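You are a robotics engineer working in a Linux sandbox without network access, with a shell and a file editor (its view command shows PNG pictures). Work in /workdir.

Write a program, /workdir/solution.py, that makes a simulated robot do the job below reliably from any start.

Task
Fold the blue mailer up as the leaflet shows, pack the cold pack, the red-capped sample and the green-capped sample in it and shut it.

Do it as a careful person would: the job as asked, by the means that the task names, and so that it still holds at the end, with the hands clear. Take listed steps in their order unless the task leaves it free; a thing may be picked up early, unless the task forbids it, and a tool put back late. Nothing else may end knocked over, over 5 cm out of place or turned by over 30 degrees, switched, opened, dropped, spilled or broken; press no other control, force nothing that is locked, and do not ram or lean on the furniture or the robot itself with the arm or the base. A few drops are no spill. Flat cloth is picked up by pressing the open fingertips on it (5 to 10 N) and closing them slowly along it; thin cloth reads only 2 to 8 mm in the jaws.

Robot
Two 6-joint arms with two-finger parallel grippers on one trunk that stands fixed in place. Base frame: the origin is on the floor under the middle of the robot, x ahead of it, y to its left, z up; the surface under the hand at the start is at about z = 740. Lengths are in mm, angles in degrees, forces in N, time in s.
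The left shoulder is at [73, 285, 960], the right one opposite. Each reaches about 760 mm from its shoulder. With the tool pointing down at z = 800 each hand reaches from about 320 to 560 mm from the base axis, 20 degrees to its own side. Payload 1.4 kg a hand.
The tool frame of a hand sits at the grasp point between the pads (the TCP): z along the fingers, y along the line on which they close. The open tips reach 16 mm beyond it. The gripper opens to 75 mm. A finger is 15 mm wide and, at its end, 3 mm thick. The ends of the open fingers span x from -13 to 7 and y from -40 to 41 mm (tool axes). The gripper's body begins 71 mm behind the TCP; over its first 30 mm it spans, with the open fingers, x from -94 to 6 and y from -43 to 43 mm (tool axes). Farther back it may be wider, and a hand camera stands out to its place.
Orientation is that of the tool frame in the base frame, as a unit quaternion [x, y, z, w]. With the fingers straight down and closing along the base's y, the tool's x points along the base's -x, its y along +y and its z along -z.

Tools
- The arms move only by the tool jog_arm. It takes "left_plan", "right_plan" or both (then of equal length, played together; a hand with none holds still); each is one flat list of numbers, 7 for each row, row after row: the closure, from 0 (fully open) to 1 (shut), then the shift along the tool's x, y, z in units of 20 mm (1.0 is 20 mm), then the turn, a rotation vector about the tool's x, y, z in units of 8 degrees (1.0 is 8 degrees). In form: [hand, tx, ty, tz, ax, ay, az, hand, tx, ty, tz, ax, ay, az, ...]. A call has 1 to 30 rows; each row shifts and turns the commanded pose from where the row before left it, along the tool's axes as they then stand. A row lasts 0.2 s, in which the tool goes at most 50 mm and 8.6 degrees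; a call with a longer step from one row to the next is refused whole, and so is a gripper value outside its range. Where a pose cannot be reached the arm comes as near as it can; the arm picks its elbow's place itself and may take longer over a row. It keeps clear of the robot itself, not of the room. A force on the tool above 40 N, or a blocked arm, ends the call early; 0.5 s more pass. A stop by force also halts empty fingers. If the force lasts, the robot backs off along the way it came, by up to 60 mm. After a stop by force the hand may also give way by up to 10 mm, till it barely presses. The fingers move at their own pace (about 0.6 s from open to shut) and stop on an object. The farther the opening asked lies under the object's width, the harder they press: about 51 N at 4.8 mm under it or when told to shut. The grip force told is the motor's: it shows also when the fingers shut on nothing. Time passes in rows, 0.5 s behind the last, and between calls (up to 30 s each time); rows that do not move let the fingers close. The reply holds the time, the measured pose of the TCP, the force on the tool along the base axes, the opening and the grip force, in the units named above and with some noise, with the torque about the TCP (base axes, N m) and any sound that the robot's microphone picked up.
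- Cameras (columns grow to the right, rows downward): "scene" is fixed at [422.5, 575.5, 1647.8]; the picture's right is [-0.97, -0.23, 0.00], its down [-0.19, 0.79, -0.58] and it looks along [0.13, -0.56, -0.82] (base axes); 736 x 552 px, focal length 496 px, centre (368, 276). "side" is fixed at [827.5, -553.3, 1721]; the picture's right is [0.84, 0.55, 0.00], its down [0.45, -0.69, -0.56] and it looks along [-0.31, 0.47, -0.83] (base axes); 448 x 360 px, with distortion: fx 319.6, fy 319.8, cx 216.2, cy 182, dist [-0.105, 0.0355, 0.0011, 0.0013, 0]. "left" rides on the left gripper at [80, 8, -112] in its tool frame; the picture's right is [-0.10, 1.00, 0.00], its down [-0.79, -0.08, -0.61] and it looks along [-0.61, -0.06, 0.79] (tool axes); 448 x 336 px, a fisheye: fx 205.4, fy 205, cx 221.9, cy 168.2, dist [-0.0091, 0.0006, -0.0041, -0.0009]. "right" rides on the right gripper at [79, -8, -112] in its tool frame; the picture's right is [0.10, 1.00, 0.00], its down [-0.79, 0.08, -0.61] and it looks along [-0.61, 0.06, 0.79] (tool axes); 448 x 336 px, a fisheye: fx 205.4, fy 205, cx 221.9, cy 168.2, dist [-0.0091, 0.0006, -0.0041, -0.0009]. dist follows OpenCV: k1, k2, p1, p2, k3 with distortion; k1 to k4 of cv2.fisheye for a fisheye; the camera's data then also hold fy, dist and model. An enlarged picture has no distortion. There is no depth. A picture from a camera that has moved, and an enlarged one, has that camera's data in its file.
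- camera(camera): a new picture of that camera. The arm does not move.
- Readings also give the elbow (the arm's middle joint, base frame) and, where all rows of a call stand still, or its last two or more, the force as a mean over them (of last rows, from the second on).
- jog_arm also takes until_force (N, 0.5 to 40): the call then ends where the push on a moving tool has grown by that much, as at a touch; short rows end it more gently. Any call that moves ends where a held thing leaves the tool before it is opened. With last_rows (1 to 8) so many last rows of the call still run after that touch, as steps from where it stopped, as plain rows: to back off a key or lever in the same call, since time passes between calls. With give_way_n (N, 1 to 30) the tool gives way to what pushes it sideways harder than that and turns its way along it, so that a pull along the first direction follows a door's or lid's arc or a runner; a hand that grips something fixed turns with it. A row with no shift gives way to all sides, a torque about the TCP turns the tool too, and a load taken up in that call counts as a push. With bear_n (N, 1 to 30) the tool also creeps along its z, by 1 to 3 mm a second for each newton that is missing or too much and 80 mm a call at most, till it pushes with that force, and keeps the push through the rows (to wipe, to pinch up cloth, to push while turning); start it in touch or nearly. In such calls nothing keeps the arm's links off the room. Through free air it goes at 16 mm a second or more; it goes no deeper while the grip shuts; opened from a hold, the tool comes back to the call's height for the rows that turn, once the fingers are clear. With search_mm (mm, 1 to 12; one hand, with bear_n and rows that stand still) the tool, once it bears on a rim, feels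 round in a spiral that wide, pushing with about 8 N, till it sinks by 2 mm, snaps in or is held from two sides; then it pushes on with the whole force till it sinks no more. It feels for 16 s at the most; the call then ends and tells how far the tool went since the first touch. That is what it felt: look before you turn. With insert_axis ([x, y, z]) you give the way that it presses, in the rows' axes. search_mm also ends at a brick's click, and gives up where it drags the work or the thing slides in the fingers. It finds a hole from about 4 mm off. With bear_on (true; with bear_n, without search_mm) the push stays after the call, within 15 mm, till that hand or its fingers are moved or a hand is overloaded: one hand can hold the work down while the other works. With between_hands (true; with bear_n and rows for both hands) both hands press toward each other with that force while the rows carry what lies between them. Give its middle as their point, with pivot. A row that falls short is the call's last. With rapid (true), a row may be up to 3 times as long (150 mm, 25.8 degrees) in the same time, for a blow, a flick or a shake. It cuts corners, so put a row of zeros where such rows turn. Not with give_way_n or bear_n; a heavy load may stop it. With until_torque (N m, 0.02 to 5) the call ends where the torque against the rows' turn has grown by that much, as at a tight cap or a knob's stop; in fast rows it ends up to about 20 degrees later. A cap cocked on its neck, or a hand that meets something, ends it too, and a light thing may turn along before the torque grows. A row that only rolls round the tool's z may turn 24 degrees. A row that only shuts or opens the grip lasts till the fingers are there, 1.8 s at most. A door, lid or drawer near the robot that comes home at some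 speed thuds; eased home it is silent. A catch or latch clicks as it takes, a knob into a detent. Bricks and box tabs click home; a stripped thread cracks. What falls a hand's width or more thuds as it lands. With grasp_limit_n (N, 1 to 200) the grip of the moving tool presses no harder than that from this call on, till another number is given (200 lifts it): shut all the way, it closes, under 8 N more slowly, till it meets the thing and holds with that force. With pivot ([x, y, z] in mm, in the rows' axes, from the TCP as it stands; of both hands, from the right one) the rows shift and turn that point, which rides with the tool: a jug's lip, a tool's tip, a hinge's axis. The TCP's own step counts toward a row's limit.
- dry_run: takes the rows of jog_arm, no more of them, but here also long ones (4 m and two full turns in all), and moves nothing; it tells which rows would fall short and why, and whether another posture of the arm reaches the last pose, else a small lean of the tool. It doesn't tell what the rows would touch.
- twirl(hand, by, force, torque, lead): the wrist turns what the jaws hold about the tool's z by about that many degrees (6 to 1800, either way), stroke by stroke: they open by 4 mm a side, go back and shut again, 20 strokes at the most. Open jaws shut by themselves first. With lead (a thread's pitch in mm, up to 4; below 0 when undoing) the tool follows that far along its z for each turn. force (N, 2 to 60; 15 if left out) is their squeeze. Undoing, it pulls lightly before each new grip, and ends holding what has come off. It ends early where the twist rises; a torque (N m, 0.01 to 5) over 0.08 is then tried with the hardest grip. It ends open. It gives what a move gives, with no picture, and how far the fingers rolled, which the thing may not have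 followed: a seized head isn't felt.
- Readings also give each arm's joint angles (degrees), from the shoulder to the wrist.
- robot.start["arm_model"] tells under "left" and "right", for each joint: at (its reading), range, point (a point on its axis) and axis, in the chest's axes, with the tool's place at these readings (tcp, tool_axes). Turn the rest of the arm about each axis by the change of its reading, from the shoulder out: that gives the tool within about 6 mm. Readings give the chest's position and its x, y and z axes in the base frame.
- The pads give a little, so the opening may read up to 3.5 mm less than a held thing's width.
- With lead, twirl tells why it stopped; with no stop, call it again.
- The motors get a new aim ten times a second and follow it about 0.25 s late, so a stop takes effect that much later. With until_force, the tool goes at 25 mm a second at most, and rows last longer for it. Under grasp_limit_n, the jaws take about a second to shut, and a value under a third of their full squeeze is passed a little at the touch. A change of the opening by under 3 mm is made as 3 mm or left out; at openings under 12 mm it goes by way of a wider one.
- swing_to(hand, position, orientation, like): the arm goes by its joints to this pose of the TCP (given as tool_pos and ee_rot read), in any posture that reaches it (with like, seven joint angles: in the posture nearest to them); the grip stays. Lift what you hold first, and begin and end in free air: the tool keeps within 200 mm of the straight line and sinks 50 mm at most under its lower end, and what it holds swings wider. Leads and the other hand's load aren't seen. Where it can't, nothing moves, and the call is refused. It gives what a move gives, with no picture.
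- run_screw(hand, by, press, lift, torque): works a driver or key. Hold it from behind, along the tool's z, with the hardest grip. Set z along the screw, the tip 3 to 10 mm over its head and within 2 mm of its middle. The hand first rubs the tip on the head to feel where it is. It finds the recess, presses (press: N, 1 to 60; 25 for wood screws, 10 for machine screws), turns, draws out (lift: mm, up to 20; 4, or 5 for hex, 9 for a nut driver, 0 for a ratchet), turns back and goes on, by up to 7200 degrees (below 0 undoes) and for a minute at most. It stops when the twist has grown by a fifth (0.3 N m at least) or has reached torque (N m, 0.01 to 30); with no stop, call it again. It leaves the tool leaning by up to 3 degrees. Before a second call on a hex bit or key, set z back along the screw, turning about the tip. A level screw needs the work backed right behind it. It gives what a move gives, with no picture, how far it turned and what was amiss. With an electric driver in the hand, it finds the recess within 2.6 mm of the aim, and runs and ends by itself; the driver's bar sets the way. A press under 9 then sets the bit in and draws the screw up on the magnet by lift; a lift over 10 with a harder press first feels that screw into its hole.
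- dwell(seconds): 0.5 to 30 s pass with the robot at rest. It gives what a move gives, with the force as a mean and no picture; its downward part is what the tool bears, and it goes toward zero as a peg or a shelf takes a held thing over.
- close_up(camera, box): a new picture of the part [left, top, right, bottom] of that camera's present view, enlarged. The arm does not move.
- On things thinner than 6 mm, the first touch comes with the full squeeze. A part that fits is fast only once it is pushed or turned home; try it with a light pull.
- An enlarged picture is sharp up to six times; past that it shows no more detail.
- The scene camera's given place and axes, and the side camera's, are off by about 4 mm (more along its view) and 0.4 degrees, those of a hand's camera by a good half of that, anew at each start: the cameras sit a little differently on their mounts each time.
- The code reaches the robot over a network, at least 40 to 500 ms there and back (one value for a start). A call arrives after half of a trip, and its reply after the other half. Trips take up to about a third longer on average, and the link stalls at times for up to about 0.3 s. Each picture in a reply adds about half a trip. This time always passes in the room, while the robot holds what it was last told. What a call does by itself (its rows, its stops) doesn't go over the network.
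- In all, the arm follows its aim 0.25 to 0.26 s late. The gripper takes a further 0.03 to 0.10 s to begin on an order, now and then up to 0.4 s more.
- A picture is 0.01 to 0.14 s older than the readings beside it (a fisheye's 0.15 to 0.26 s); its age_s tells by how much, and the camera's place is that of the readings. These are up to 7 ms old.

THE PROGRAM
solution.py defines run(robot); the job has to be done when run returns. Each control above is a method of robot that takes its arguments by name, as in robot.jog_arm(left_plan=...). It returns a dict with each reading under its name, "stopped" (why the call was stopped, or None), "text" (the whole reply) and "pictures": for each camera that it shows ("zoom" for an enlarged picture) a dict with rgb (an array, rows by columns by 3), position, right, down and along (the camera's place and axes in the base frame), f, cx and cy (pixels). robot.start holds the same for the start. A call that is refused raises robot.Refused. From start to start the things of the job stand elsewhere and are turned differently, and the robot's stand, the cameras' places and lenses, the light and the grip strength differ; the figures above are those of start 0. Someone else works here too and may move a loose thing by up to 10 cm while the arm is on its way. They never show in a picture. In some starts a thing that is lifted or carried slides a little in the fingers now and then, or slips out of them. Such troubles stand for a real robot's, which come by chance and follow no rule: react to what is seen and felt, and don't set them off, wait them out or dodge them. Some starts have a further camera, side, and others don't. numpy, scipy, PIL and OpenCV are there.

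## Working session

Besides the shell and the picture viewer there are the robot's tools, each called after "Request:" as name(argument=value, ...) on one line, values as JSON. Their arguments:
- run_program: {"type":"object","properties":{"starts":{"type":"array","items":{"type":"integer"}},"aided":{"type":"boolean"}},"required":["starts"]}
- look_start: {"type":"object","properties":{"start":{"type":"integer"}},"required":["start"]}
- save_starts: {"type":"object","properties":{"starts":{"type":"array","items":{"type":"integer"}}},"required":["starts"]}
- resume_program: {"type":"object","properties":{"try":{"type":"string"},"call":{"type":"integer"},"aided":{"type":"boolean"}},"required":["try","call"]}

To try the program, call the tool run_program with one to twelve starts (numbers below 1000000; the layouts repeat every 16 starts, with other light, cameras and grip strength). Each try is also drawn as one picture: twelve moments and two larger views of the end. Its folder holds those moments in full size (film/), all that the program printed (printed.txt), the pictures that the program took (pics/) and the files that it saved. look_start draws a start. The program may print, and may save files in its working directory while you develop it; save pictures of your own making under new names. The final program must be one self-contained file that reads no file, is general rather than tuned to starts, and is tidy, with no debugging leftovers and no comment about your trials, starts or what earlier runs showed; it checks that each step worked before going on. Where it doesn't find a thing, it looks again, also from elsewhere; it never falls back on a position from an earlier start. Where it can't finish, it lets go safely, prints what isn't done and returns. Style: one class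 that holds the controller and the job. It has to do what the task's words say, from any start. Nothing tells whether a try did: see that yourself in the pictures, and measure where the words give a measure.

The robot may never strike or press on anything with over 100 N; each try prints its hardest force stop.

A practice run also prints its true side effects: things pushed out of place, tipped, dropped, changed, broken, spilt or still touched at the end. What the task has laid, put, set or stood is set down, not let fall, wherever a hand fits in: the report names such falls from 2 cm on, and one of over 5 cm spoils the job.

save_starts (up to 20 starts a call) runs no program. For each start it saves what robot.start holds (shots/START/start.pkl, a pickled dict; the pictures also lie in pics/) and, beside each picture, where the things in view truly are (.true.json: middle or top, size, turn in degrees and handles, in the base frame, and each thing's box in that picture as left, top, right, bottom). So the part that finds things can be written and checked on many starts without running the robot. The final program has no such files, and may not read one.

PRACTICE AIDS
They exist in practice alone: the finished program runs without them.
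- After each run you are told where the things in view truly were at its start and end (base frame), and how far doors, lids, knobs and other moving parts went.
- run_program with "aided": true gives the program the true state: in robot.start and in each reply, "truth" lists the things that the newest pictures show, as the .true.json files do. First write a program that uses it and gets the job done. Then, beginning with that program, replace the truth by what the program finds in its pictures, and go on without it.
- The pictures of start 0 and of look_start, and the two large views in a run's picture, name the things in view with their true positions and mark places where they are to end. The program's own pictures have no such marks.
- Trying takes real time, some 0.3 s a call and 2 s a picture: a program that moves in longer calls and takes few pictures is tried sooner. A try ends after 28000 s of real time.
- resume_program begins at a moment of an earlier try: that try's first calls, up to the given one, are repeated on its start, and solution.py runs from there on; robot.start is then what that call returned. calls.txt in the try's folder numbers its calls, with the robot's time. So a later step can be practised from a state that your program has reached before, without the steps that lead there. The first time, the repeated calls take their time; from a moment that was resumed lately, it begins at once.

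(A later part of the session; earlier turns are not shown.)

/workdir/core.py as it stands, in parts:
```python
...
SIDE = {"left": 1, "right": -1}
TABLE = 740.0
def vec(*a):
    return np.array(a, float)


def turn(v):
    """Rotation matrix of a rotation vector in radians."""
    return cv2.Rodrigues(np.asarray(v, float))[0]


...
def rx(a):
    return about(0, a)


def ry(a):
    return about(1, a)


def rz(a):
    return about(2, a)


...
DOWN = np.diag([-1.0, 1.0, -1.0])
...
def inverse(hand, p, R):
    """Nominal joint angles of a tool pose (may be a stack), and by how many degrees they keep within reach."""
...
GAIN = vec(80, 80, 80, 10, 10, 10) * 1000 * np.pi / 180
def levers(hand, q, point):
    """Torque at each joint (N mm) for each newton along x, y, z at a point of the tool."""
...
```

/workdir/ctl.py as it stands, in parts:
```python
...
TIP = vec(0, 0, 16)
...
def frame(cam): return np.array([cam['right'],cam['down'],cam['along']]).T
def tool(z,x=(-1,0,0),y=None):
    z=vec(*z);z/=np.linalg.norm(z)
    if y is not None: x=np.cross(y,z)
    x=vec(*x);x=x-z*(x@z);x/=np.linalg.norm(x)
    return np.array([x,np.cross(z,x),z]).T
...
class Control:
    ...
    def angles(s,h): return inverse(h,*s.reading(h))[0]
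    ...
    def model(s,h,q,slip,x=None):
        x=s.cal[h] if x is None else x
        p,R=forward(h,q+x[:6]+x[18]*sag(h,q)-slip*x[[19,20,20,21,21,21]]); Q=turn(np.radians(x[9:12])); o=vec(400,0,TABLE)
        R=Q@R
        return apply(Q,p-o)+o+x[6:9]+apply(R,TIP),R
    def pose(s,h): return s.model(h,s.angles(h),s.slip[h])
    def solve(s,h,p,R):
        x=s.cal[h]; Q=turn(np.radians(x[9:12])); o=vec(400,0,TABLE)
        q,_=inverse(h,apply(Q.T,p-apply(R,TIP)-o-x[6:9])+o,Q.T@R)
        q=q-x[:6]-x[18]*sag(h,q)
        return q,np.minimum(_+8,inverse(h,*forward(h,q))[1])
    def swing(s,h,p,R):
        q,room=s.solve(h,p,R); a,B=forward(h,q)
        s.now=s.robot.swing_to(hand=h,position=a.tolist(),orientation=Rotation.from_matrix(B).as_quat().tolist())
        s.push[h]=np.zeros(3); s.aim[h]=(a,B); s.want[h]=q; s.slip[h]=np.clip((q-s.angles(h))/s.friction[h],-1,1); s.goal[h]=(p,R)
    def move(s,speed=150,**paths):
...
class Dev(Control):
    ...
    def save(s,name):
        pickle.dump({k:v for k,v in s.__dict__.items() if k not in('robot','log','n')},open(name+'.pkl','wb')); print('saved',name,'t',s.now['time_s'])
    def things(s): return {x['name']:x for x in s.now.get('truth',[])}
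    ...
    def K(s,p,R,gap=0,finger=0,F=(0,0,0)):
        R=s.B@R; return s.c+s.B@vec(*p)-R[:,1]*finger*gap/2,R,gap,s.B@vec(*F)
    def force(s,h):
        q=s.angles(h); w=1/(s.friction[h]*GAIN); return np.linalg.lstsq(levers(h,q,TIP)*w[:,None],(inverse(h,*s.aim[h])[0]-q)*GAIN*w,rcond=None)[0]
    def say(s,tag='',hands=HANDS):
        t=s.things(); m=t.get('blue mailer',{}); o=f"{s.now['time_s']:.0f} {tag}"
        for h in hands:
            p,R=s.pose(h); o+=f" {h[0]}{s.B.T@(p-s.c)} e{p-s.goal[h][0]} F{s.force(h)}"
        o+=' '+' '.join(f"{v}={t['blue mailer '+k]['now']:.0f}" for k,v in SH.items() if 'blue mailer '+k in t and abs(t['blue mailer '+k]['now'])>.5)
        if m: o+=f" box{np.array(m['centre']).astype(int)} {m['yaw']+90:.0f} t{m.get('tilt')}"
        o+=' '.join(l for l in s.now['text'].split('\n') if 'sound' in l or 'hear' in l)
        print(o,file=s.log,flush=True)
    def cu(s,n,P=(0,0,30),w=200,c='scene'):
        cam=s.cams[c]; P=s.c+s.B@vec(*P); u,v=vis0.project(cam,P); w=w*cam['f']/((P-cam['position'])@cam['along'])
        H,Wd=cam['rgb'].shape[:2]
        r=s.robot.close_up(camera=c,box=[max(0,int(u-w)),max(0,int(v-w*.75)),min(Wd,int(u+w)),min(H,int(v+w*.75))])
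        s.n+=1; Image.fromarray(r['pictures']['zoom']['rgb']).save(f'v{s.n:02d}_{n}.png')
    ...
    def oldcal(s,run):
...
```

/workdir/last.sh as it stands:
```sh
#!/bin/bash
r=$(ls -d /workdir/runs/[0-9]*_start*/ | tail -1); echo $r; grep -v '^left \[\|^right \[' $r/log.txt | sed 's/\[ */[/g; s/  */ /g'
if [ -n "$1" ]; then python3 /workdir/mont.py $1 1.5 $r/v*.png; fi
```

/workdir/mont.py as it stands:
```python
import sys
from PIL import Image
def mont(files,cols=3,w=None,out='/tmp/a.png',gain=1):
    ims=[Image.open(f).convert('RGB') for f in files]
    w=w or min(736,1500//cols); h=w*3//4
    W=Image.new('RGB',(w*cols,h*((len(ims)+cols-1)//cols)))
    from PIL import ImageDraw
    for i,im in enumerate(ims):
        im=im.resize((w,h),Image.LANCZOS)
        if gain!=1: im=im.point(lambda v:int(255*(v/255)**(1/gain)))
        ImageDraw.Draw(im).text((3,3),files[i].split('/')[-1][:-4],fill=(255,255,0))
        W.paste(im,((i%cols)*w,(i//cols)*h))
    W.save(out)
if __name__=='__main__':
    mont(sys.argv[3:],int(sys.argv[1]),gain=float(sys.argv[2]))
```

View /tmp/a.png

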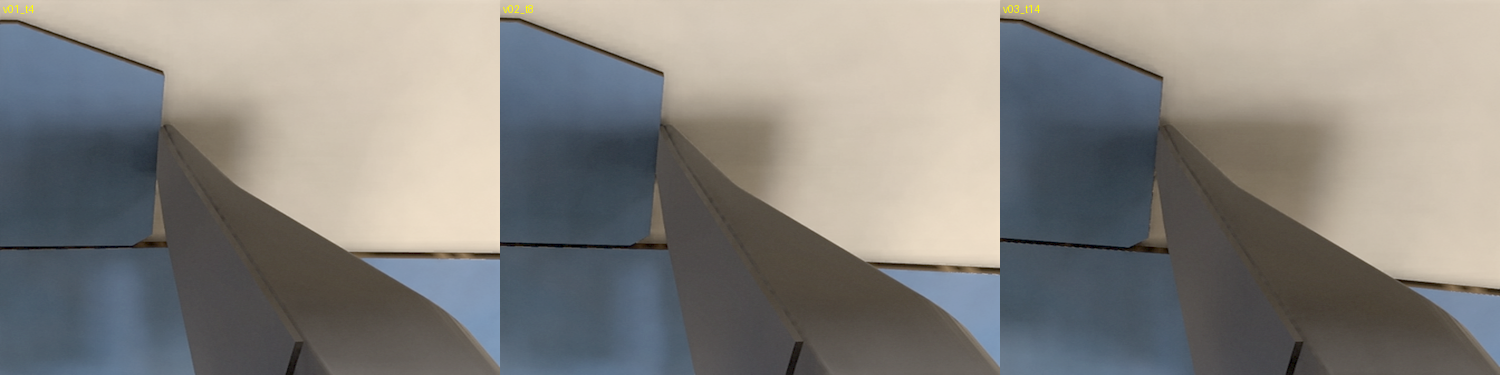

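```bash
cd /workdir; cat > solution.py <<'E'
import sys; sys.path.insert(0,'/workdir')
from ctl import *
def run(robot):
    d=Dev(robot); d.oldcal('005_start6'); K=d.K
    RH=tool((0,.25,-1),x=(-1,0,0))
    d.swing('left',*K((-93,200,100),DOWN)[:2]); d.swing('right',*K((-93,-60,100),RH)[:2])
    d.move(right=[K((-93,-60,15),RH)],left=[K((-93,165,20),DOWN,75,1)])
    d.move(30,right=[K((-93,-60,3),RH),K((-93,-60,3),RH,F=(0,1,-14))])
    ang=lambda:d.things().get('blue mailer left front ear',{}).get('now',-9)
    cs=lambda a:(np.cos(np.radians(a)),np.sin(np.radians(a)))
    def tip(): p,R=d.pose('left'); return d.B.T@(p+R[:,1]*37.5-d.c)
    D=4
    for t in(5,12):
     for v in(20,6):
      for N in(4,7):
       for top in(7,16):
        RL=rx(-t)@DOWN
        d.move(60,left=[K((-93,145,15),RL,75,1),K((-93,145,3),RL,75,1),K((-93,145,3),RL,75,1,(0,0,-4)),K((-93,145,12),RL,75,1),K((-93,160,12),RL,75,1)]); d.move(30,left=[K((-93,157,.7),RL,75,1),K((-93,157,.7),RL,75,1,(0,0,-D))]); p0=tip(); a0=ang()
        d.move(20,left=[K((-93,152.4,.7),RL,75,1,(0,-D,-D)),K((-93,152.4,.7),RL,75,1,(0,-N-D*.5,-D))]); p1=tip(); a1=ang()
        d.move(v,left=[K((-93,95+57.4*cs(a)[0],.7+57.4*cs(a)[1]),RL,75,1,(0,-N*cs(a)[0],-N*cs(a)[1])) for a in range(0,top,3)]); p2=tip()
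        print('t',t,'v',v,'N',N,top,a0,a1,p1,p2,ang(),file=d.log)
        d.move(60,left=[K((-93,150,20),RL,75,1)])
E
```

```text
(no output)
```

Request:
run_program(starts=[6], aided=true)

```text
start 6: the program ran to its end; ended at 147 s after 84 calls; force stops 0; side effects: lab box front is still touched; picture: runs/019_start6/film.png
truly, at the start (base frame, mm): blue mailer middle [399.0, 61.0, 741.0], turned -90.0 degrees; cold pack middle [406.0, 515.0, 748.0], turned 102.0 degrees; blue mailer inside top [403.0, 61.0, 743.0], turned -90.0 degrees; red-capped sample middle [334.0, -288.0, 748.0], turned -31.0 degrees; green-capped sample middle [502.0, -273.0, 748.0], turned -165.0 degrees; blue mailer left front ear middle [302.0, 184.0, 741.0], turned to -0.0 degrees (shut 90.0, open 0.0); blue mailer right front ear middle [302.0, -62.0, 741.0], turned to -0.0 degrees (shut 90.0, open 0.0); blue mailer front wall middle [301.0, 61.0, 741.0], turned to 0.0 degrees (shut 90.0, open 0.0); blue mailer left outer wall middle [399.0, 196.0, 741.0], turned to 0.0 degrees (shut 90.0, open 0.0); blue mailer left wall top middle [399.0, 236.0, 741.0], turned to 0.0 degrees (shut 90.0, open 0.0); blue mailer right outer wall middle [399.0, -74.0, 741.0], turned to 0.0 degrees (shut 90.0, open 0.0); blue mailer right wall top middle [399.0, -114.0, 741.0], turned to 0.0 degrees (shut 90.0, open 0.0); blue mailer left inner wall middle [399.0, 275.0, 741.0], turned to 0.0 degrees (shut 90.0, open 0.0); blue mailer right inner wall middle [399.0, -153.0, 741.0], turned to 0.0 degrees (shut 90.0, open 0.0); blue mailer left back ear middle [496.0, 184.0, 741.0], turned to 0.0 degrees (shut 90.0, open 0.0); blue mailer back wall middle [497.0,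 61.0, 741.0], turned to -0.0 degrees (shut 90.0, open 0.0)
truly, at the end (base frame, mm): blue mailer middle [400.0, 60.0, 742.0], turned -90.0 degrees; cold pack middle [406.0, 515.0, 748.0], turned 102.0 degrees; blue mailer inside top [404.0, 60.0, 743.0], turned -90.0 degrees; red-capped sample middle [334.0, -288.0, 748.0], turned -31.0 degrees; green-capped sample middle [502.0, -273.0, 748.0], turned -165.0 degrees; blue mailer left front ear middle [304.0, 183.0, 742.0], turned to 1.6 degrees (shut 90.0, open 0.0); blue mailer right front ear middle [302.0, -62.0, 742.0], turned to 0.0 degrees (shut 90.0, open 0.0); blue mailer front wall middle [302.0, 61.0, 741.0], turned to 0.0 degrees (shut 90.0, open 0.0); blue mailer left outer wall middle [401.0, 195.0, 742.0], turned to -0.0 degrees (shut 90.0, open 0.0); blue mailer right outer wall middle [399.0, -75.0, 742.0], turned to 0.0 degrees (shut 90.0, open 0.0); blue mailer left wall top middle [401.0, 235.0, 742.0], turned to -0.0 degrees (shut 90.0, open 0.0); blue mailer left inner wall middle [401.0, 274.0, 742.0], turned to -0.0 degrees (shut 90.0, open 0.0); blue mailer right wall top middle [398.0, -115.0, 742.0], turned to -0.0 degrees (shut 90.0, open 0.0); blue mailer right inner wall middle [398.0, -154.0, 742.0], turned to -0.0 degrees (shut 90.0, open 0.0); blue mailer left back ear middle [497.0, 182.0, 742.0], turned to -0.0 degrees (shut 90.0, open 0.0); blue mailer right back ear middle [496.0, -63.0, 742.0], turned to 0.0 degrees (shut 90.0, open 0.0)
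truly, parts that move: blue mailer left front ear turns from 90 (shut) to 0 (open) degrees: -0 at the start, -0 to 15.9 on the way, 1.6 at the end; blue mailer right front ear turns from 90 (shut) to 0 (open) degrees: -0 at the start, -0 to -0 on the way, 0 at the end; blue mailer front wall turns from 90 (shut) to 0 (open) degrees: 0 at the start, 0 to 0 on the way, 0 at the end; blue mailer left outer wall turns from 90 (shut) to 0 (open) degrees: 0 at the start, 0 to 0 on the way, -0 at the end; blue mailer left wall top turns from 90 (shut) to 0 (open) degrees: 0 at the start, 0 to 0 on the way, -0 at the end; blue mailer right outer wall turns from 90 (shut) to 0 (open) degrees: 0 at the start, 0 to 0 on the way, 0 at the end; blue mailer right wall top turns from 90 (shut) to 0 (open) degrees: 0 at the start, 0 to 0 on the way, -0 at the end; blue mailer left inner wall turns from 90 (shut) to 0 (open) degrees: 0 at the start, 0 to 0 on the way, -0 at the end
```

```bash
cd /workdir; ./last.sh
```

```text
/workdir/runs/019_start6/
t 5 v 20 N 4 7 -0.0 0.2 [-96. 151. -1.] [-96. 150.4 5.1] 6.0
t 5 v 20 N 4 16 -0.0 0.0 [-96.4 151.2 -1. ] [-88.9 139. 16.2] -0.0
t 5 v 20 N 7 7 -0.0 0.2 [-95. 150.1 -0.7] [-95. 149.3 5.3] 6.1
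t 5 v 20 N 7 16 -0.0 0.0 [-95.9 150.2 -0.9] [-95.6 148.4 13.6] 14.8
t 5 v 6 N 4 7 -0.0 -0.0 [-94.1 150.9 -1. ] [-93.7 149.9 6.3] 7.2
t 5 v 6 N 4 16 -0.0 0.0 [-97.3 151.1 -1.2] [-89.1 139.4 15.3] 0.7
t 5 v 6 N 7 7 -0.0 0.1 [-94.5 149.9 -1.1] [-94.7 149. 5.7] 6.6
t 5 v 6 N 7 16 -0.0 0.0 [-95.6 150.1 -1. ] [-95.4 148.2 14.7] 15.7
t 12 v 20 N 4 7 0.1 0.1 [-95.9 151. -0.9] [-95.7 150.1 6.2] 6.9
t 12 v 20 N 4 16 0.1 0.2 [-95.2 150.9 -0.6] [-94.9 149.1 14.7] 15.5
t 12 v 20 N 7 7 0.5 0.5 [-96.1 149.9 -0.6] [-96. 148.9 6.3] 7.4
t 12 v 20 N 7 16 0.5 0.5 [-96.8 150.2 -0.7] [-96.6 148.5 13.7] 14.9
t 12 v 6 N 4 7 0.8 0.7 [-94.9 151. -0.7] [-94.9 150.1 5.5] 6.6
t 12 v 6 N 4 16 0.7 0.7 [-95.6 150.9 -0.8] [-94.7 149.2 14.5] 15.5
t 12 v 6 N 7 7 1.0 1.0 [-94.6 150.1 -0.5] [-94.5 148.8 7.2] 8.6
t 12 v 6 N 7 16 1.1 1.0 [-96.9 150. -0.5] [-96.3 148.4 14.3] 15.9
```

```bash
cd /workdir
cat > solution.py <<'E'
import sys; sys.path.insert(0,'/workdir')
from ctl import *
def run(robot):
    d=Dev(robot); d.oldcal('005_start6'); K=d.K
    RH=tool((0,.25,-1),x=(-1,0,0))
    d.swing('left',*K((-93,200,100),DOWN)[:2]); d.swing('right',*K((-93,-60,100),RH)[:2])
    d.move(right=[K((-93,-60,15),RH)],left=[K((-93,165,20),DOWN,75,1)])
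    d.move(30,right=[K((-93,-60,3),RH),K((-93,-60,3),RH,F=(0,2,-16))])
    ang=lambda:d.things().get('blue mailer left front ear',{}).get('now',-9)
    cs=lambda a:(np.cos(np.radians(a)),np.sin(np.radians(a)))
    for k in range(3):
        RL=rx(-8)@DOWN; N=8; D=4
        d.move(60,left=[K((-93,162,12),RL,75,1)]); d.move(30,left=[K((-93,157,.7),RL,75,1),K((-93,157,.7),RL,75,1,(0,0,-D))])
        d.move(20,left=[K((-93,152.4,.7),RL,75,1,(0,-D,-D)),K((-93,152.4,.7),RL,75,1,(0,-N-D/2,-D))])
        d.move(20,left=[K((-93,95+57.4*cs(a)[0],.7+57.4*cs(a)[1]),RL,75,1,(0,-N*cs(a)[0],-N*cs(a)[1])) for a in range(0,37,3)]); d.say('lift',['left'])
        d.move(60,left=[K((-93,150,35),rx(-8)@DOWN,75,1),K((-93,170,25),rx(-8)@DOWN,75,1)]); d.say('free',[])
        if ang()>6: break
    else: return
    t=35; RL=rx(-t)@DOWN; z=RL[:,2]
    for top in(45,70,90,110,130,150):
      try:
        a0=ang(); s=min(15,(57.4*cs(a0)[1]-3)/cs(t)[0])
        def P(a):
            c,s_=cs(a); n=vec(0,s_,-c)*3.5+(-93,95,1.5)
            return n+vec(0,c,s_)*57.4+z*s if a<90-t else n+vec(0,c,s_)*(57.4-s)
        d.move(60,left=[K(P(a0)+(0,25,3),RL),K(P(a0)+(0,6,0),RL)]); o=f'from {a0}: '
        for a in np.arange(a0,top+9,10):
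            a=min(a,top); d.move(40,left=[K(P(a),RL)]); f=d.force('left'); q=d.angles('left')
            dq=(inverse('left',*d.aim['left'])[0]-q)
            o+=f' [{a:.0f} {ang():.0f} j{dq[4]:.1f}]'
        d.move(60,left=[K(P(a),RL) for a in np.arange(top,top-40,-10) if a>5]+[K(P(max(top-40,10))+(0,15,0),RL)])
        print(o,'rest',ang(),f'r {57.4-s:.0f}',file=d.log)
      except Trouble as e: print(e)
    d.cu('f',(-93,100,20),110)
    for i in range(3): d.now=robot.dwell(seconds=10); print(ang(),file=d.log)
E
```

```text
(no output)
```

Request:
run_program(starts=[6], aided=true)

```text
start 6: the program ran to its end; ended at 111 s after 70 calls; force stops 0; side effects: lab box front is still touched; lab box left front ear is still touched; picture: runs/020_start6/film.png
truly, at the start (base frame, mm): blue mailer middle [399.0, 61.0, 741.0], turned -90.0 degrees; cold pack middle [406.0, 515.0, 748.0], turned 102.0 degrees; blue mailer inside top [403.0, 61.0, 743.0], turned -90.0 degrees; red-capped sample middle [334.0, -288.0, 748.0], turned -31.0 degrees; green-capped sample middle [502.0, -273.0, 748.0], turned -165.0 degrees; blue mailer left front ear middle [302.0, 184.0, 741.0], turned to -0.0 degrees (shut 90.0, open 0.0); blue mailer right front ear middle [302.0, -62.0, 741.0], turned to -0.0 degrees (shut 90.0, open 0.0); blue mailer front wall middle [301.0, 61.0, 741.0], turned to 0.0 degrees (shut 90.0, open 0.0); blue mailer left outer wall middle [399.0, 196.0, 741.0], turned to 0.0 degrees (shut 90.0, open 0.0); blue mailer left wall top middle [399.0, 236.0, 741.0], turned to 0.0 degrees (shut 90.0, open 0.0); blue mailer right outer wall middle [399.0, -74.0, 741.0], turned to 0.0 degrees (shut 90.0, open 0.0); blue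 mailer right wall top middle [399.0, -114.0, 741.0], turned to 0.0 degrees (shut 90.0, open 0.0); blue mailer left inner wall middle [399.0, 275.0, 741.0], turned to 0.0 degrees (shut 90.0, open 0.0); blue mailer right inner wall middle [399.0, -153.0, 741.0], turned to 0.0 degrees (shut 90.0, open 0.0); blue mailer left back ear middle [496.0, 184.0, 741.0], turned to 0.0 degrees (shut 90.0, open 0.0); blue mailer back wall middle [497.0, 61.0, 741.0], turned to -0.0 degrees (shut 90.0, open 0.0)
truly, at the end (base frame, mm): blue mailer middle [399.0, 61.0, 742.0], turned -90.0 degrees; cold pack middle [406.0, 515.0, 748.0], turned 102.0 degrees; blue mailer inside top [403.0, 61.0, 743.0], turned -90.0 degrees; red-capped sample middle [334.0, -288.0, 748.0], turned -31.0 degrees; green-capped sample middle [502.0, -273.0, 748.0], turned -165.0 degrees; blue mailer left front ear middle [302.0, 156.0, 769.0], turned to 89.2 degrees (shut 90.0, open 0.0); blue mailer right front ear middle [302.0, -62.0, 742.0], turned to 0.0 degrees (shut 90.0, open 0.0); blue mailer front wall middle [301.0, 61.0, 741.0], turned to 0.0 degrees (shut 90.0, open 0.0); blue mailer left outer wall middle [399.0, 196.0, 742.0], turned to -0.0 degrees (shut 90.0, open 0.0); blue mailer right outer wall middle [399.0, -74.0, 742.0], turned to 0.0 degrees (shut 90.0, open 0.0); blue mailer left wall top middle [399.0, 236.0, 742.0], turned to -0.0 degrees (shut 90.0, open 0.0); blue mailer right wall top middle [399.0, -114.0, 742.0], turned to -0.0 degrees (shut 90.0, open 0.0); blue mailer left inner wall middle [399.0, 275.0, 742.0], turned to -0.0 degrees (shut 90.0, open 0.0); blue mailer right inner wall middle [399.0, -153.0, 742.0], turned to -0.0 degrees (shut 90.0, open 0.0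); blue mailer left back ear middle [496.0, 184.0, 742.0], turned to -0.0 degrees (shut 90.0, open 0.0); blue mailer right back ear middle [496.0, -62.0, 742.0], turned to 0.0 degrees (shut 90.0, open 0.0)
truly, parts that move: blue mailer left front ear turns from 90 (shut) to 0 (open) degrees: -0 at the start, -0 to 147.4 on the way, 89.2 at the end; blue mailer right front ear turns from 90 (shut) to 0 (open) degrees: -0 at the start, -0 to -0 on the way, 0 at the end; blue mailer front wall turns from 90 (shut) to 0 (open) degrees: 0 at the start, 0 to 0 on the way, 0 at the end; blue mailer left outer wall turns from 90 (shut) to 0 (open) degrees: 0 at the start, 0 to 0 on the way, -0 at the end; blue mailer left wall top turns from 90 (shut) to 0 (open) degrees: 0 at the start, 0 to 0 on the way, -0 at the end; blue mailer right outer wall turns from 90 (shut) to 0 (open) degrees: 0 at the start, 0 to 0 on the way, 0 at the end; blue mailer right wall top turns from 90 (shut) to 0 (open) degrees: 0 at the start, 0 to 0 on the way, -0 at the end; blue mailer left inner wall turns from 90 (shut) to 0 (open) degrees: 0 at the start, 0 to 0 on the way, -0 at the end
```

```bash
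cd /workdir; ./last.sh
```

```text
/workdir/runs/020_start6/
14 lift l[-93.1 104.2 35.7] e[-0.1 -0.1 -3.9] F[0. -5.2 1.1] lfe=33 box[399 61 742] 0 t0
16 free lfe=11 box[399 61 742] 0 t0
from 11.1: [11 10 j-0.9] [21 19 j-0.9] [31 29 j-1.0] [41 39 j-1.0] [45 43 j-1.1] rest 16.3 r 48
from 16.3: [16 15 j-1.1] [26 22 j-1.4] [36 33 j-1.6] [46 44 j-1.7] [56 53 j-1.6] [66 60 j-1.5] [70 64 j-1.4] rest 30.3 r 42
from 30.3: [30 34 j-0.8] [40 43 j-0.7] [50 54 j-0.7] [60 60 j-0.6] [70 68 j-0.6] [80 76 j-0.4] [90 84 j-0.5] rest 40.9 r 42
from 40.9: [41 42 j-0.4] [51 54 j-0.5] [61 62 j-0.4] [71 69 j-0.3] [81 78 j0.0] [91 87 j-0.3] [101 96 j0.1] [110 105 j-0.1] rest 53.4 r 42
from 53.4: [53 55 j-0.5] [63 64 j-0.4] [73 73 j-0.2] [83 82 j0.1] [93 91 j0.1] [103 99 j0.3] [113 110 j-0.1] [123 119 j0.0] [130 125 j0.1] rest 72.3 r 42
from 72.3: [72 74 j-0.1] [82 83 j0.1] [92 90 j0.6] [102 98 j0.3] [112 109 j0.3] [122 119 j-0.0] [132 129 j0.1] [142 140 j0.1] [150 147 j0.1] rest 89.6 r 42
89.5
89.3
89.2
```

```bash
cd /workdir; python3 - <<'E'
s=open('solution.py').read()
i=s.index("    for top in(45")
s=s[:i]+'''    for top,hold in((60,0),(60,20),(92,0),(92,0),(92,10),(92,30),(120,0),(150,0),(150,20),(175,0)):
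      try:
        a0=ang(); s=min(15,(57.4*cs(a0)[1]-3)/cs(t)[0])
        def P(a):
            c,s_=cs(a); n=vec(0,s_,-c)*3.5+(-93,95,1.5)
            return n+vec(0,c,s_)*57.4+z*s if a<90-t else n+vec(0,c,s_)*(57.4-s)
        d.move(60,left=[K(P(a0)+(0,25,3),RL),K(P(a0)+(0,6,0),RL)])
        A=np.linspace(a0,top,12)
        d.move(40,left=[K(P(a),RL) for a in A]); a1=ang()
        if hold: d.now=robot.dwell(seconds=hold)
        d.move(60,left=[K(P(a),RL) for a in A[::-1]]+[K(P(a0)+(0,25,3),RL)]); a2=ang(); d.now=robot.dwell(seconds=8)
        print(top,hold,'max',a1,'rest',a2,ang(),file=d.log)
      except Trouble as e: print(e)
    for i in range(3): d.now=robot.dwell(seconds=20); print(ang(),file=d.log)
'''
open('solution.py','w').write(s)
E
```

```text
(no output)
```

Request:
run_program(starts=[6], aided=true)

```text
start 6: the program ran to its end; ended at 328 s after 56 calls; force stops 0; side effects: lab box front is still touched; picture: runs/021_start6/film.png
truly, at the start (base frame, mm): blue mailer middle [399.0, 61.0, 741.0], turned -90.0 degrees; cold pack middle [406.0, 515.0, 748.0], turned 102.0 degrees; blue mailer inside top [403.0, 61.0, 743.0], turned -90.0 degrees; red-capped sample middle [334.0, -288.0, 748.0], turned -31.0 degrees; green-capped sample middle [502.0, -273.0, 748.0], turned -165.0 degrees; blue mailer left front ear middle [302.0, 184.0, 741.0], turned to -0.0 degrees (shut 90.0, open 0.0); blue mailer right front ear middle [302.0, -62.0, 741.0], turned to -0.0 degrees (shut 90.0, open 0.0); blue mailer front wall middle [301.0, 61.0, 741.0], turned to 0.0 degrees (shut 90.0, open 0.0); blue mailer left outer wall middle [399.0, 196.0, 741.0], turned to 0.0 degrees (shut 90.0, open 0.0); blue mailer left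 wall top middle [399.0, 236.0, 741.0], turned to 0.0 degrees (shut 90.0, open 0.0); blue mailer right outer wall middle [399.0, -74.0, 741.0], turned to 0.0 degrees (shut 90.0, open 0.0); blue mailer right wall top middle [399.0, -114.0, 741.0], turned to 0.0 degrees (shut 90.0, open 0.0); blue mailer left inner wall middle [399.0, 275.0, 741.0], turned to 0.0 degrees (shut 90.0, open 0.0); blue mailer right inner wall middle [399.0, -153.0, 741.0], turned to 0.0 degrees (shut 90.0, open 0.0); blue mailer left back ear middle [496.0, 184.0, 741.0], turned to 0.0 degrees (shut 90.0, open 0.0); blue mailer back wall middle [497.0, 61.0, 741.0], turned to -0.0 degrees (shut 90.0, open 0.0)
truly, at the end (base frame, mm): blue mailer middle [399.0, 62.0, 742.0], turned -90.0 degrees; cold pack middle [406.0, 515.0, 748.0], turned 102.0 degrees; blue mailer inside top [403.0, 62.0, 743.0], turned -90.0 degrees; red-capped sample middle [334.0, -288.0, 748.0], turned -31.0 degrees; green-capped sample middle [502.0, -273.0, 748.0], turned -165.0 degrees; blue mailer left front ear middle [302.0, 154.0, 769.0], turned to 94.4 degrees (shut 90.0, open 0.0); blue mailer right front ear middle [302.0, -61.0, 742.0], turned to 0.1 degrees (shut 90.0, open 0.0); blue mailer front wall middle [301.0, 61.0, 741.0], turned to 0.0 degrees (shut 90.0, open 0.0); blue mailer left outer wall middle [399.0, 197.0, 742.0], turned to -0.0 degrees (shut 90.0, open 0.0); blue mailer left wall top middle [399.0, 236.0, 742.0], turned to -0.0 degrees (shut 90.0, open 0.0); blue mailer right outer wall middle [399.0, -73.0, 742.0], turned to 0.0 degrees (shut 90.0, open 0.0); blue mailer left inner wall middle [399.0, 276.0, 742.0], turned to 0.0 degrees (shut 90.0, open 0.0); blue mailer right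 wall top middle [399.0, -113.0, 742.0], turned to -0.0 degrees (shut 90.0, open 0.0); blue mailer right inner wall middle [399.0, -153.0, 742.0], turned to -0.0 degrees (shut 90.0, open 0.0); blue mailer left back ear middle [496.0, 184.0, 742.0], turned to -0.0 degrees (shut 90.0, open 0.0); blue mailer right back ear middle [496.0, -61.0, 742.0], turned to 0.0 degrees (shut 90.0, open 0.0)
truly, parts that move: blue mailer left front ear turns from 90 (shut) to 0 (open) degrees: -0 at the start, -0 to 172 on the way, 94.4 at the end; blue mailer right front ear turns from 90 (shut) to 0 (open) degrees: -0 at the start, -0 to 0.1 on the way, 0.1 at the end; blue mailer front wall turns from 90 (shut) to 0 (open) degrees: 0 at the start, 0 to 0 on the way, 0 at the end; blue mailer left outer wall turns from 90 (shut) to 0 (open) degrees: 0 at the start, 0 to 0 on the way, -0 at the end; blue mailer left wall top turns from 90 (shut) to 0 (open) degrees: 0 at the start, 0 to 0 on the way, -0 at the end; blue mailer right outer wall turns from 90 (shut) to 0 (open) degrees: 0 at the start, 0 to 0 on the way, 0 at the end; blue mailer right wall top turns from 90 (shut) to 0 (open) degrees: 0 at the start, 0 to 0 on the way, -0 at the end; blue mailer left inner wall turns from 90 (shut) to 0 (open) degrees: 0 at the start, 0 to 0 on the way, 0 at the end
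```

```bash
cd /workdir; ./last.sh
```

```text
/workdir/runs/021_start6/
14 lift l[-95.2 105. 35.3] e[-2.2 0.7 -4.4] F[0. -5.2 0.5] lfe=33 box[399 61 742] 0 t0
16 free lfe=11 box[399 61 742] 0 t0
60 0 max 58.2 rest 27.2 27.2
60 20 max 60.4 rest 34.1 34.1
92 0 max 86.6 rest 42.9 42.9
92 0 max 88.5 rest 46.1 46.1
92 10 max 88.6 rest 51.3 51.3
92 30 max 89.0 rest 51.9 51.9
120 0 max 114.2 rest 58.6 58.5
150 0 max 144.9 rest 74.5 74.5
150 20 max 145.7 rest 87.7 87.7
175 0 max 172.0 rest 94.5 94.5
94.4
94.4
94.4
```

```bash
cd /workdir
python3 - <<'E'
import json,glob
for i in range(16):
    T={}
    for f in glob.glob(f'/workdir/shots/{i}/pics/*.true.json'):
        for t in json.load(open(f))['things']: T[t['name']]=t
    m=T['blue mailer']; c=m['centre']
    o=f"{i:2d} box {c[0]:.0f},{c[1]:.0f} y{m['yaw']+90:.0f} side={'Y' if glob.glob(f'/workdir/shots/{i}/pics/*side.png') else 'n'}"
    for n in('cold pack','red-capped sample','green-capped sample'):
        t=T.get(n); o+=f" | {t['centre'][0]-c[0]:.0f},{t['centre'][1]-c[1]:.0f} y{t['yaw']:.0f}" if t else ' | -'
    print(o)
E
```

```text
 0 box 435,-135 y-4 side=Y | 40,478 y33 | 4,-362 y157 | 115,-286 y62
 1 box 337,86 y-7 side=Y | 13,404 y12 | -25,-339 y-87 | 76,-369 y36
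 2 box 335,-49 y0 side=Y | 27,469 y158 | -59,-330 y153 | 53,-375 y-179
 3 box 399,-39 y0 side=Y | -9,369 y72 | -41,-404 y-125 | 91,-401 y93
 4 box 438,99 y0 side=Y | 32,474 y3 | -46,-350 y-91 | 122,-369 y-56
 5 box 388,-52 y-5 side=Y | 39,414 y-68 | -46,-397 y-66 | 93,-358 y-57
 6 box 399,61 y0 side=Y | 7,454 y102 | -65,-349 y-31 | 103,-334 y-165
 7 box 435,43 y-5 side=Y | 23,418 y115 | -48,-316 y33 | 79,-363 y-168
 8 box 389,47 y-3 side=Y | 38,422 y-106 | -59,-400 y-138 | 66,-334 y129
 9 box 387,34 y-2 side=Y | -4,424 y-11 | -28,-382 y94 | 112,-302 y-7
10 box 349,61 y0 side=Y | -10,409 y175 | -64,-322 y-137 | 53,-401 y-95
11 box 389,-4 y-3 side=Y | -16,466 y162 | -30,-367 y47 | 88,-294 y70
12 box 349,-89 y0 side=Y | 7,434 y66 | -43,-362 y17 | 108,-322 y-46
13 box 387,-120 y-7 side=Y | 32,436 y-108 | -37,-338 y19 | 113,-356 y-80
14 box 399,61 y0 side=Y | 15,406 y-167 | -20,-394 y162 | 111,-341 y34
15 box 337,50 y4 side=Y | 28,429 y94 | -1,-355 y-29 | 106,-315 y97
```

```bash
cd /workdir; cat > ik1.py <<'E'
from ctl import *
np.set_printoptions(precision=0)
def side(s,eps,psi,roll):
    # hand direction: elevation eps, displaced toward +X by psi; roll>0: blade down
    return rz(-s*psi)@rx(-s*(90-eps))@rz(s*roll)@DOWN
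def room(h,p,R): 
    q,r=inverse(h,vec(*p)+(0,0,740)-R@TIP,R); return f'{r:.0f}{q}'
for cy in(0,100,-135):
  print('cy',cy)
  cx=345
  for tag,p,a in(('F0',(-100,100,2),(42,0,0)),('F45',(-95,90,30),(42,-10,45)),('F90',(-66,85,50),(45,-10,80)),('F90up',(-66,85,50),(48,-10,-90)),('F140',(-25,85,38),(55,0,80)),('F90yaw',(-66,85,50),(45,-40,20)),
     ('B0',(97,100,2),(40,-8,0)),('B90',(66,88,40),(40,8,0)),('lift',(93,115,0),(82,0,0)),('liftF',(-93,115,0),(82,0,0)),('roll',(0,95,25),(90,0,0)),('roll45',(0,120,100),(45,0,0)),('wing',(30,100,140),(10,0,-90)),('wingdn',(30,100,140),(10,0,90)),('wing40',(30,100,140),(40,0,-90))):
    print(' ',tag,room('left',vec(*p)+(cx,cy,0),side(1,*a)),end=';')
  print()
E
python3 ik1.py | sed 's/\[ */[/g; s/  */ /g; s/\.//g'
```

```text
cy 0
 F0 26[-16 33 59 -18 -46 -23]; F45 15[-15 30 70 -35 -42 -79]; F90 4[-16 23 68 -25 -40 -114]; F90up 25[-32 7 60 -9 -30 40]; F140 19[-16 27 47 5 -34 -99]; F90yaw 6[-27 17 79 -49 -16 -93]; B0 41[-8 52 13 8 -47 -24]; B90 38[-11 50 3 34 -50 -5]; lift 45[-21 52 -9 43 -7 -21]; liftF 42[-34 25 43 17 -7 -34]; roll 47[-32 38 11 41 0 -32]; roll45 44[-9 24 29 28 -44 -12]; wing 9[-5 21 41 2 -79 63]; wingdn 8[-2 39 38 -0 -80 -103]; wing40 40[-16 13 28 31 -48 66];
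cy 100
 F0 33[9 34 52 13 -47 13]; F45 24[14 30 61 3 -48 -39]; F90 24[12 24 61 7 -45 -77]; F90up 22[-8 2 63 9 -40 67]; F140 40[5 28 45 21 -35 -73]; F90yaw 5[7 11 80 -30 -36 -63]; B0 38[6 54 7 28 -50 -3]; B90 36[3 52 -2 52 -49 17]; lift 47[-8 48 -0 41 -8 -8]; liftF 32[-14 19 53 16 -8 -14]; roll 53[-18 31 24 35 0 -18]; roll45 40[8 28 23 48 -44 12]; wing -25[13 40 14 88 -74 143]; wingdn 8[15 55 12 80 -72 -32]; wing40 25[2 16 24 53 -50 93];
cy -135
 F0 37[-41 39 48 -33 -34 -52]; F45 9[-44 36 58 -46 -26 -109]; F90 -25[-44 31 56 -36 -25 -143]; F90up 44[-52 23 41 -12 -18 21]; F140 -6[-38 34 35 -3 -27 -124]; F90yaw 6[-53 25 59 -39 2 -112]; B0 48[-25 56 6 -5 -40 -45]; B90 42[-27 54 -5 19 -46 -29]; lift 25[-35 68 -39 57 -7 -35]; liftF 61[-51 39 18 27 -5 -52]; roll 32[-46 55 -21 56 0 -46]; roll45 50[-29 29 23 12 -38 -39]; wing 27[-27 29 42 -49 -61 19]; wingdn -42[-25 47 41 -66 -63 -160]; wing40 49[-35 22 18 15 -39 42];
```

```bash
cd /workdir; cat >> core.py <<'E'


def side_tool(s, rise, yaw=0, roll=0, pitch=0):
    """A tool that comes from side s at this rise; yaw swings it away from the robot, roll turns its back down, pitch points it ahead."""
    return rz(-s * yaw) @ ry(-pitch) @ rx(-s * (90 - rise)) @ rz(s * roll) @ DOWN


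def extent(R, n):
    """How far the shut fingertips stand out from their middle along n."""
    return 5.75 * abs(R[:, 0] @ n) + 2 * abs(R[:, 1] @ n)


UP = vec(0, 0, 1)
# The blank: each panel's parent, its crease (a point and the axis) and its outline, as it lies flat.
PANELS = {"floor": (None, None, None, [(-61.5, -98.3), (61.5, -98.3), (61.5, 98.3), (-61.5, 98.3)]),
          "front": ("floor", (-61.5, 0), (0, 1), [(-61.5, 95.6), (-134.4, 95.6), (-134.4, 11), (-126.6, 7.8), (-123.4, 0), (-126.6, -7.8), (-134.4, -11), (-134.4, -95.6), (-61.5, -95.6)]),
          "back": ("floor", (61.5, 0), (0, -1), [(61.5, -95.6), (134.5, -95.6), (134.5, 95.6), (61.5, 95.6)]),
          "lid": ("back", (134.5, 0), (0, -1), [(134.5, -88), (255.5, -88), (255.5, 88), (134.5, 88)]),
          "tuck": ("lid", (255.5, 0), (0, -1), [(255.5, -83.6), (300, -83.6), (316, -77), (322.4, -61), (322.4, 61), (316, 77), (300, 83.6), (255.5, 83.6)])}
for _s in (1, -1):
    for _name, _parent, _y, _edge in (
            ("front ear", "front", 95, [(-65, 95), (-69, 152.4), (-116, 152.4), (-130.4, 127.6), (-132.8, 95)]),
            ("back ear", "back", 95, [(132.8, 95), (130.4, 127.6), (116, 152.4), (69, 152.4), (65, 95)]),
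            ("wing", "lid", 88, [(248.8, 88), (226.8, 152.4), (189.6, 152.4), (167, 135.6), (151, 119.6), (142, 105.6), (138.4, 88)]),
            ("outer", "floor", 98.3, [(62.8, 98.3), (62.8, 171.3), (-62.8, 171.3), (-62.8, 98.3)]),
            ("top", ("outer", _s), 171.3, [(60, 171.3), (60, 178), (-60, 178), (-60, 171.3)]),
            ("inner", ("top", _s), 178, [(59, 178), (56, 250), (-56, 250), (-59, 178)])):
        PANELS[_name, _s] = (_parent, (0, _y * _s), (_s, 0), [(x, y * _s) for x, y in _edge[::_s]])


def lie(panel, folds):
    """Rotation and shift that take a panel's middle plane from the flat blank to its place in the box frame."""
    parent, point, axis, _ = PANELS[panel]
    if parent is None:
        return np.eye(3), vec(0, 0, 1.5)
    R, t = lie(parent, folds)
    Q, o = turn(vec(*axis, 0) * np.radians(folds.get(panel, 0))), vec(*point, 0)
    return R @ Q, t + R @ (o - Q @ o)
E
cat > job.py <<'E'
from ctl import *
OTHER={'left':'right','right':'left'}
TN={'front':'front wall','back':'back wall','lid':'lid','tuck':'tuck flap'}
for _s,_n in((1,'left'),(-1,'right')):
    for a,b in(('front ear','front ear'),('back ear','back ear'),('wing','lid wing'),('outer','outer wall'),('top','wall top'),('inner','inner wall')): TN[a,_s]=_n+' '+b
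def cs(a): return np.cos(np.radians(a)),np.sin(np.radians(a))
class Job(Dev):
    def ang(s,k): return s.things().get('blue mailer '+TN[k],{}).get('now',np.nan)
    def wait(s,t): s.now=s.robot.dwell(seconds=t)
    def go(s,h,speed,*w): s.move(speed,**{h:list(w)})
    def tip(s,h,finger=0):
        p,R=s.pose(h); return s.B.T@(p+R[:,1]*finger*s.now[h+'_finger_gap']/2-s.c)
    def room(s,h,*w): return s.solve(h,np.array([k[0] for k in w]),np.array([k[1] for k in w]))[1].min()
    def travel(s,h,w,speed=250):
        a,b=s.solve(h,*s.goal[h])[0],s.solve(h,*w[:2])[0]; n=max(1,int(np.abs(b-a).max()/6)); p0,g0=s.goal[h][0],s.gap[h]
        T=np.arange(1,n)/n
        J=[(*s.model(h,a+(b-a)*t,0*a),g0+(w[2]-g0)*t) for t in T]+[w]
        L=[(p0+(w[0]-p0)*t,*k[1:]) for t,k in zip(T,J)]+[w]
        s.go(h,speed,*(L if s.room(h,*L)>2 else J))
    def rise(s,h,z,out=0):
        p,R=s.goal[h]; s.go(h,150,(p,R,s.gap[h]),(vec(p[0],p[1]+out*SIDE[h],max(p[2],TABLE+z)),R,s.gap[h]))
    def reaching(s,h,make,pitches=(0,8,16,24,32,40)):
        r=[s.room(h,*make(p)) for p in pitches]
        return make(pitches[next((i for i,v in enumerate(r) if v>12),int(np.argmax(r)))])
    def hold(s,h,x,y,force,rise=70,roll=0,pitch=0,against=0,z=3,high=100):
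        def make(p):
            R=side_tool(SIDE[h],rise,roll=roll,pitch=pitch+p); low=z+extent(R,UP)
            return [s.K((x,y,high),R),s.K((x,y,low+12),R),s.K((x,y,low),R),s.K((x,y,low),R,F=(0,-SIDE[h]*against,-force))]
        w=s.reaching(h,make); s.travel(h,w[0]); s.go(h,150,w[1]); s.go(h,30,*w[2:])
    def pry(s,h,x,hinge,edge,top=42,N=8):
        e=SIDE[h]; L=edge-hinge
        def make(p):
            R=side_tool(e,82,pitch=p); z=extent(R,UP); K=lambda y,dz,F=(0,0,0):s.K((x,e*y,z+dz),R,75,e,(0,e*F[1],F[2]))
            return [K(edge+10,90),K(edge+10,12),K(edge+6,0),K(edge+6,0,(0,0,-4)),K(edge,0,(0,-4,-4)),K(edge,0,(0,-N-2,-4)),
                    *[K(hinge+L*cs(a)[0],L*cs(a)[1],(0,-N*cs(a)[0],-N*cs(a)[1])) for a in np.arange(0,top+1,3)],K(hinge+L*cs(top)[0]+3,L*cs(top)[1]),K(edge+8,L*cs(top)[1]),K(edge+25,40)]
        w=s.reaching(h,make); s.travel(h,w[0]); s.go(h,150,w[1]); s.go(h,30,*w[2:4]); s.go(h,20,*w[4:6]); s.go(h,20,*w[6:-3]); s.wait(2); s.say('pry',[h]); s.go(h,60,*w[-3:])
    def touch(s,panel,folds,x,y,R,force=0,gap=0,clear=0):
        Q,t=lie(panel,folds); m=Q[:,2]
        return s.K(t+Q@vec(x,y,-1.5-clear-extent(R,m)),R,gap,F=m*force)
    def press_to(s,h,w,m,n=3):
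        "push on along m till the tip is there"
        m=s.B@m; p,R,gap,F=w
        for i in range(n):
            miss=(p-s.pose(h)[0])@m
            if abs(miss)<1: break
            J=levers(h,s.angles(h),TIP)@m; F=F+m*np.clip(miss/np.radians(J@(J/GAIN)),-2,2); s.go(h,60,(p,R,gap,F))
        return F@m
    def wall(s,h,name,top,under=True):
        e=SIDE[h]; w=1 if name=='back' else -1
        T=(0,20,45,90,140); tab=dict(front=((47,50,55,55,55),(100,95,85,80,80),(33,35,40,45,50),(0,-5,-10,-12,-5),(0,15,45,72,72)),
                                     back=((35,35,38,45,52),(101,100,92,82,80),(33,33,33,36,42),(-8,-8,0,8,5),(0,0,0,0,0)))[name]
        def at(a,clear=0):
            rho,y,rise,yaw,roll=(np.interp(a,T,v) for v in tab); R=side_tool(e,rise,yaw,roll)
            k=s.touch(name,{name:a},w*(61.5+rho),e*y,R,0 if clear else (a*.0008+.02)/rho*1000,clear=clear)
            k[0][2]=max(k[0][2],TABLE+1+extent(R,UP)); return k
        if under:
            k=at(0); out=lambda dy,dz:(k[0]+s.B@vec(0,e*dy,dz),k[1],0)
            s.travel(h,out(85,40)); s.go(h,80,out(70,2)); s.go(h,40,out(52,0),out(35,8),out(15,4),out(0,0)); s.say('under',[h]); a0=0
        for a,b in((a0,20),(20,45),(45,90),(90,top)):
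            if b<=top: s.go(h,50,*[at(x) for x in np.linspace(a,b,int((b-a)/6)+2)]); s.say(b,[h])
        f=s.press_to(h,at(top),lie(name,{name:top})[0][:,2]); s.say(f'top {f:.1f}',[h]); s.wait(8); s.say('held',[h]); s.cu('top')
        s.go(h,70,*[at(x,3) for x in np.linspace(top,max(45,top*.62-20),8)]); s.rise(h,0,90); s.rise(h,120); s.say('done',[])
E
cat > solution.py <<'E'
import sys; sys.path.insert(0,'/workdir')
from job import *
def run(robot):
    d=Job(robot); d.oldcal('005_start6'); K=d.K
    try:
        d.travel('left',K((-60,260,150),DOWN,75))
        d.hold('right',-80,-50,16,against=2)
        d.pry('left',-88,95,152.4); d.say('pried',[])
        d.rise('right',40); d.hold('right',15,-50,10,rise=55,high=40); d.save('s1')
        d.wall('left','front',140); d.cu('end'); d.save('s2')
    except Trouble as e: print(e)
E
```

```text
(no output)
```

Request:
run_program(starts=[6], aided=true)

```text
start 6: the program ran to its end; ended at 64 s after 30 calls; force stops 0; side effects: lab box is still touched; picture: runs/022_start6/film.png
truly, at the start (base frame, mm): blue mailer middle [399.0, 61.0, 741.0], turned -90.0 degrees; cold pack middle [406.0, 515.0, 748.0], turned 102.0 degrees; blue mailer inside top [403.0, 61.0, 743.0], turned -90.0 degrees; red-capped sample middle [334.0, -288.0, 748.0], turned -31.0 degrees; green-capped sample middle [502.0, -273.0, 748.0], turned -165.0 degrees; blue mailer left front ear middle [302.0, 184.0, 741.0], turned to -0.0 degrees (shut 90.0, open 0.0); blue mailer right front ear middle [302.0, -62.0, 741.0], turned to -0.0 degrees (shut 90.0, open 0.0); blue mailer front wall middle [301.0, 61.0, 741.0], turned to 0.0 degrees (shut 90.0, open 0.0); blue mailer left outer wall middle [399.0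, 196.0, 741.0], turned to 0.0 degrees (shut 90.0, open 0.0); blue mailer left wall top middle [399.0, 236.0, 741.0], turned to 0.0 degrees (shut 90.0, open 0.0); blue mailer right outer wall middle [399.0, -74.0, 741.0], turned to 0.0 degrees (shut 90.0, open 0.0); blue mailer right wall top middle [399.0, -114.0, 741.0], turned to 0.0 degrees (shut 90.0, open 0.0); blue mailer left inner wall middle [399.0, 275.0, 741.0], turned to 0.0 degrees (shut 90.0, open 0.0); blue mailer right inner wall middle [399.0, -153.0, 741.0], turned to 0.0 degrees (shut 90.0, open 0.0); blue mailer left back ear middle [496.0, 184.0, 741.0], turned to 0.0 degrees (shut 90.0, open 0.0); blue mailer back wall middle [497.0, 61.0, 741.0], turned to -0.0 degrees (shut 90.0, open 0.0)
truly, at the end (base frame, mm): blue mailer middle [394.0, 56.0, 741.0], turned -86.0 degrees; cold pack middle [406.0, 515.0, 748.0], turned 102.0 degrees; blue mailer inside top [398.0, 57.0, 743.0], turned -86.0 degrees; red-capped sample middle [334.0, -288.0, 748.0], turned -31.0 degrees; green-capped sample middle [502.0, -273.0, 748.0], turned -165.0 degrees; blue mailer right outer wall middle [403.0, -78.0, 742.0], turned to 0.6 degrees (shut 90.0, open 0.0); blue mailer right back ear middle [499.0, -60.0, 742.0], turned to 1.0 degrees (shut 90.0, open 0.0); blue mailer back wall middle [492.0, 63.0, 742.0], turned to 0.0 degrees (shut 90.0, open 0.0); blue mailer right wall top middle [406.0, -118.0, 742.0], turned to -0.0 degrees (shut 90.0, open 0.0); blue mailer right front ear middle [306.0, -72.0, 742.0], turned to 0.1 degrees (shut 90.0, open 0.0); blue mailer front wall middle [297.0, 50.0, 742.0], turned to 0.4 degrees (shut 90.0, open 0.0); blue mailer left front ear middle [290.0, 165.0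, 761.0], turned to 43.9 degrees (shut 90.0, open 0.0); blue mailer left wall top middle [383.0, 231.0, 742.0], turned to -0.1 degrees (shut 90.0, open 0.0); blue mailer left inner wall middle [380.0, 270.0, 742.0], turned to -0.0 degrees (shut 90.0, open 0.0); blue mailer right inner wall middle [408.0, -157.0, 743.0], turned to -0.0 degrees (shut 90.0, open 0.0); blue mailer left outer wall middle [386.0, 191.0, 742.0], turned to 0.1 degrees (shut 90.0, open 0.0)
truly, parts that move: blue mailer left front ear turns from 90 (shut) to 0 (open) degrees: -0 at the start, -0 to 82.6 on the way, 43.9 at the end; blue mailer right front ear turns from 90 (shut) to 0 (open) degrees: -0 at the start, -0 to 0.1 on the way, 0.1 at the end; blue mailer front wall turns from 90 (shut) to 0 (open) degrees: 0 at the start, 0 to 4.7 on the way, 0.4 at the end; blue mailer left outer wall turns from 90 (shut) to 0 (open) degrees: 0 at the start, 0 to 0.1 on the way, 0.1 at the end; blue mailer left wall top turns from 90 (shut) to 0 (open) degrees: 0 at the start, -0.1 to 0 on the way, -0.1 at the end; blue mailer right outer wall turns from 90 (shut) to 0 (open) degrees: 0 at the start, 0 to 0.6 on the way, 0.6 at the end; blue mailer right wall top turns from 90 (shut) to 0 (open) degrees: 0 at the start, 0 to 0 on the way, -0 at the end; blue mailer left inner wall turns from 90 (shut) to 0 (open) degrees: 0 at the start, 0 to 0 on the way, -0 at the end
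saved s1 t 28.9
saved s2 t 63.2
```

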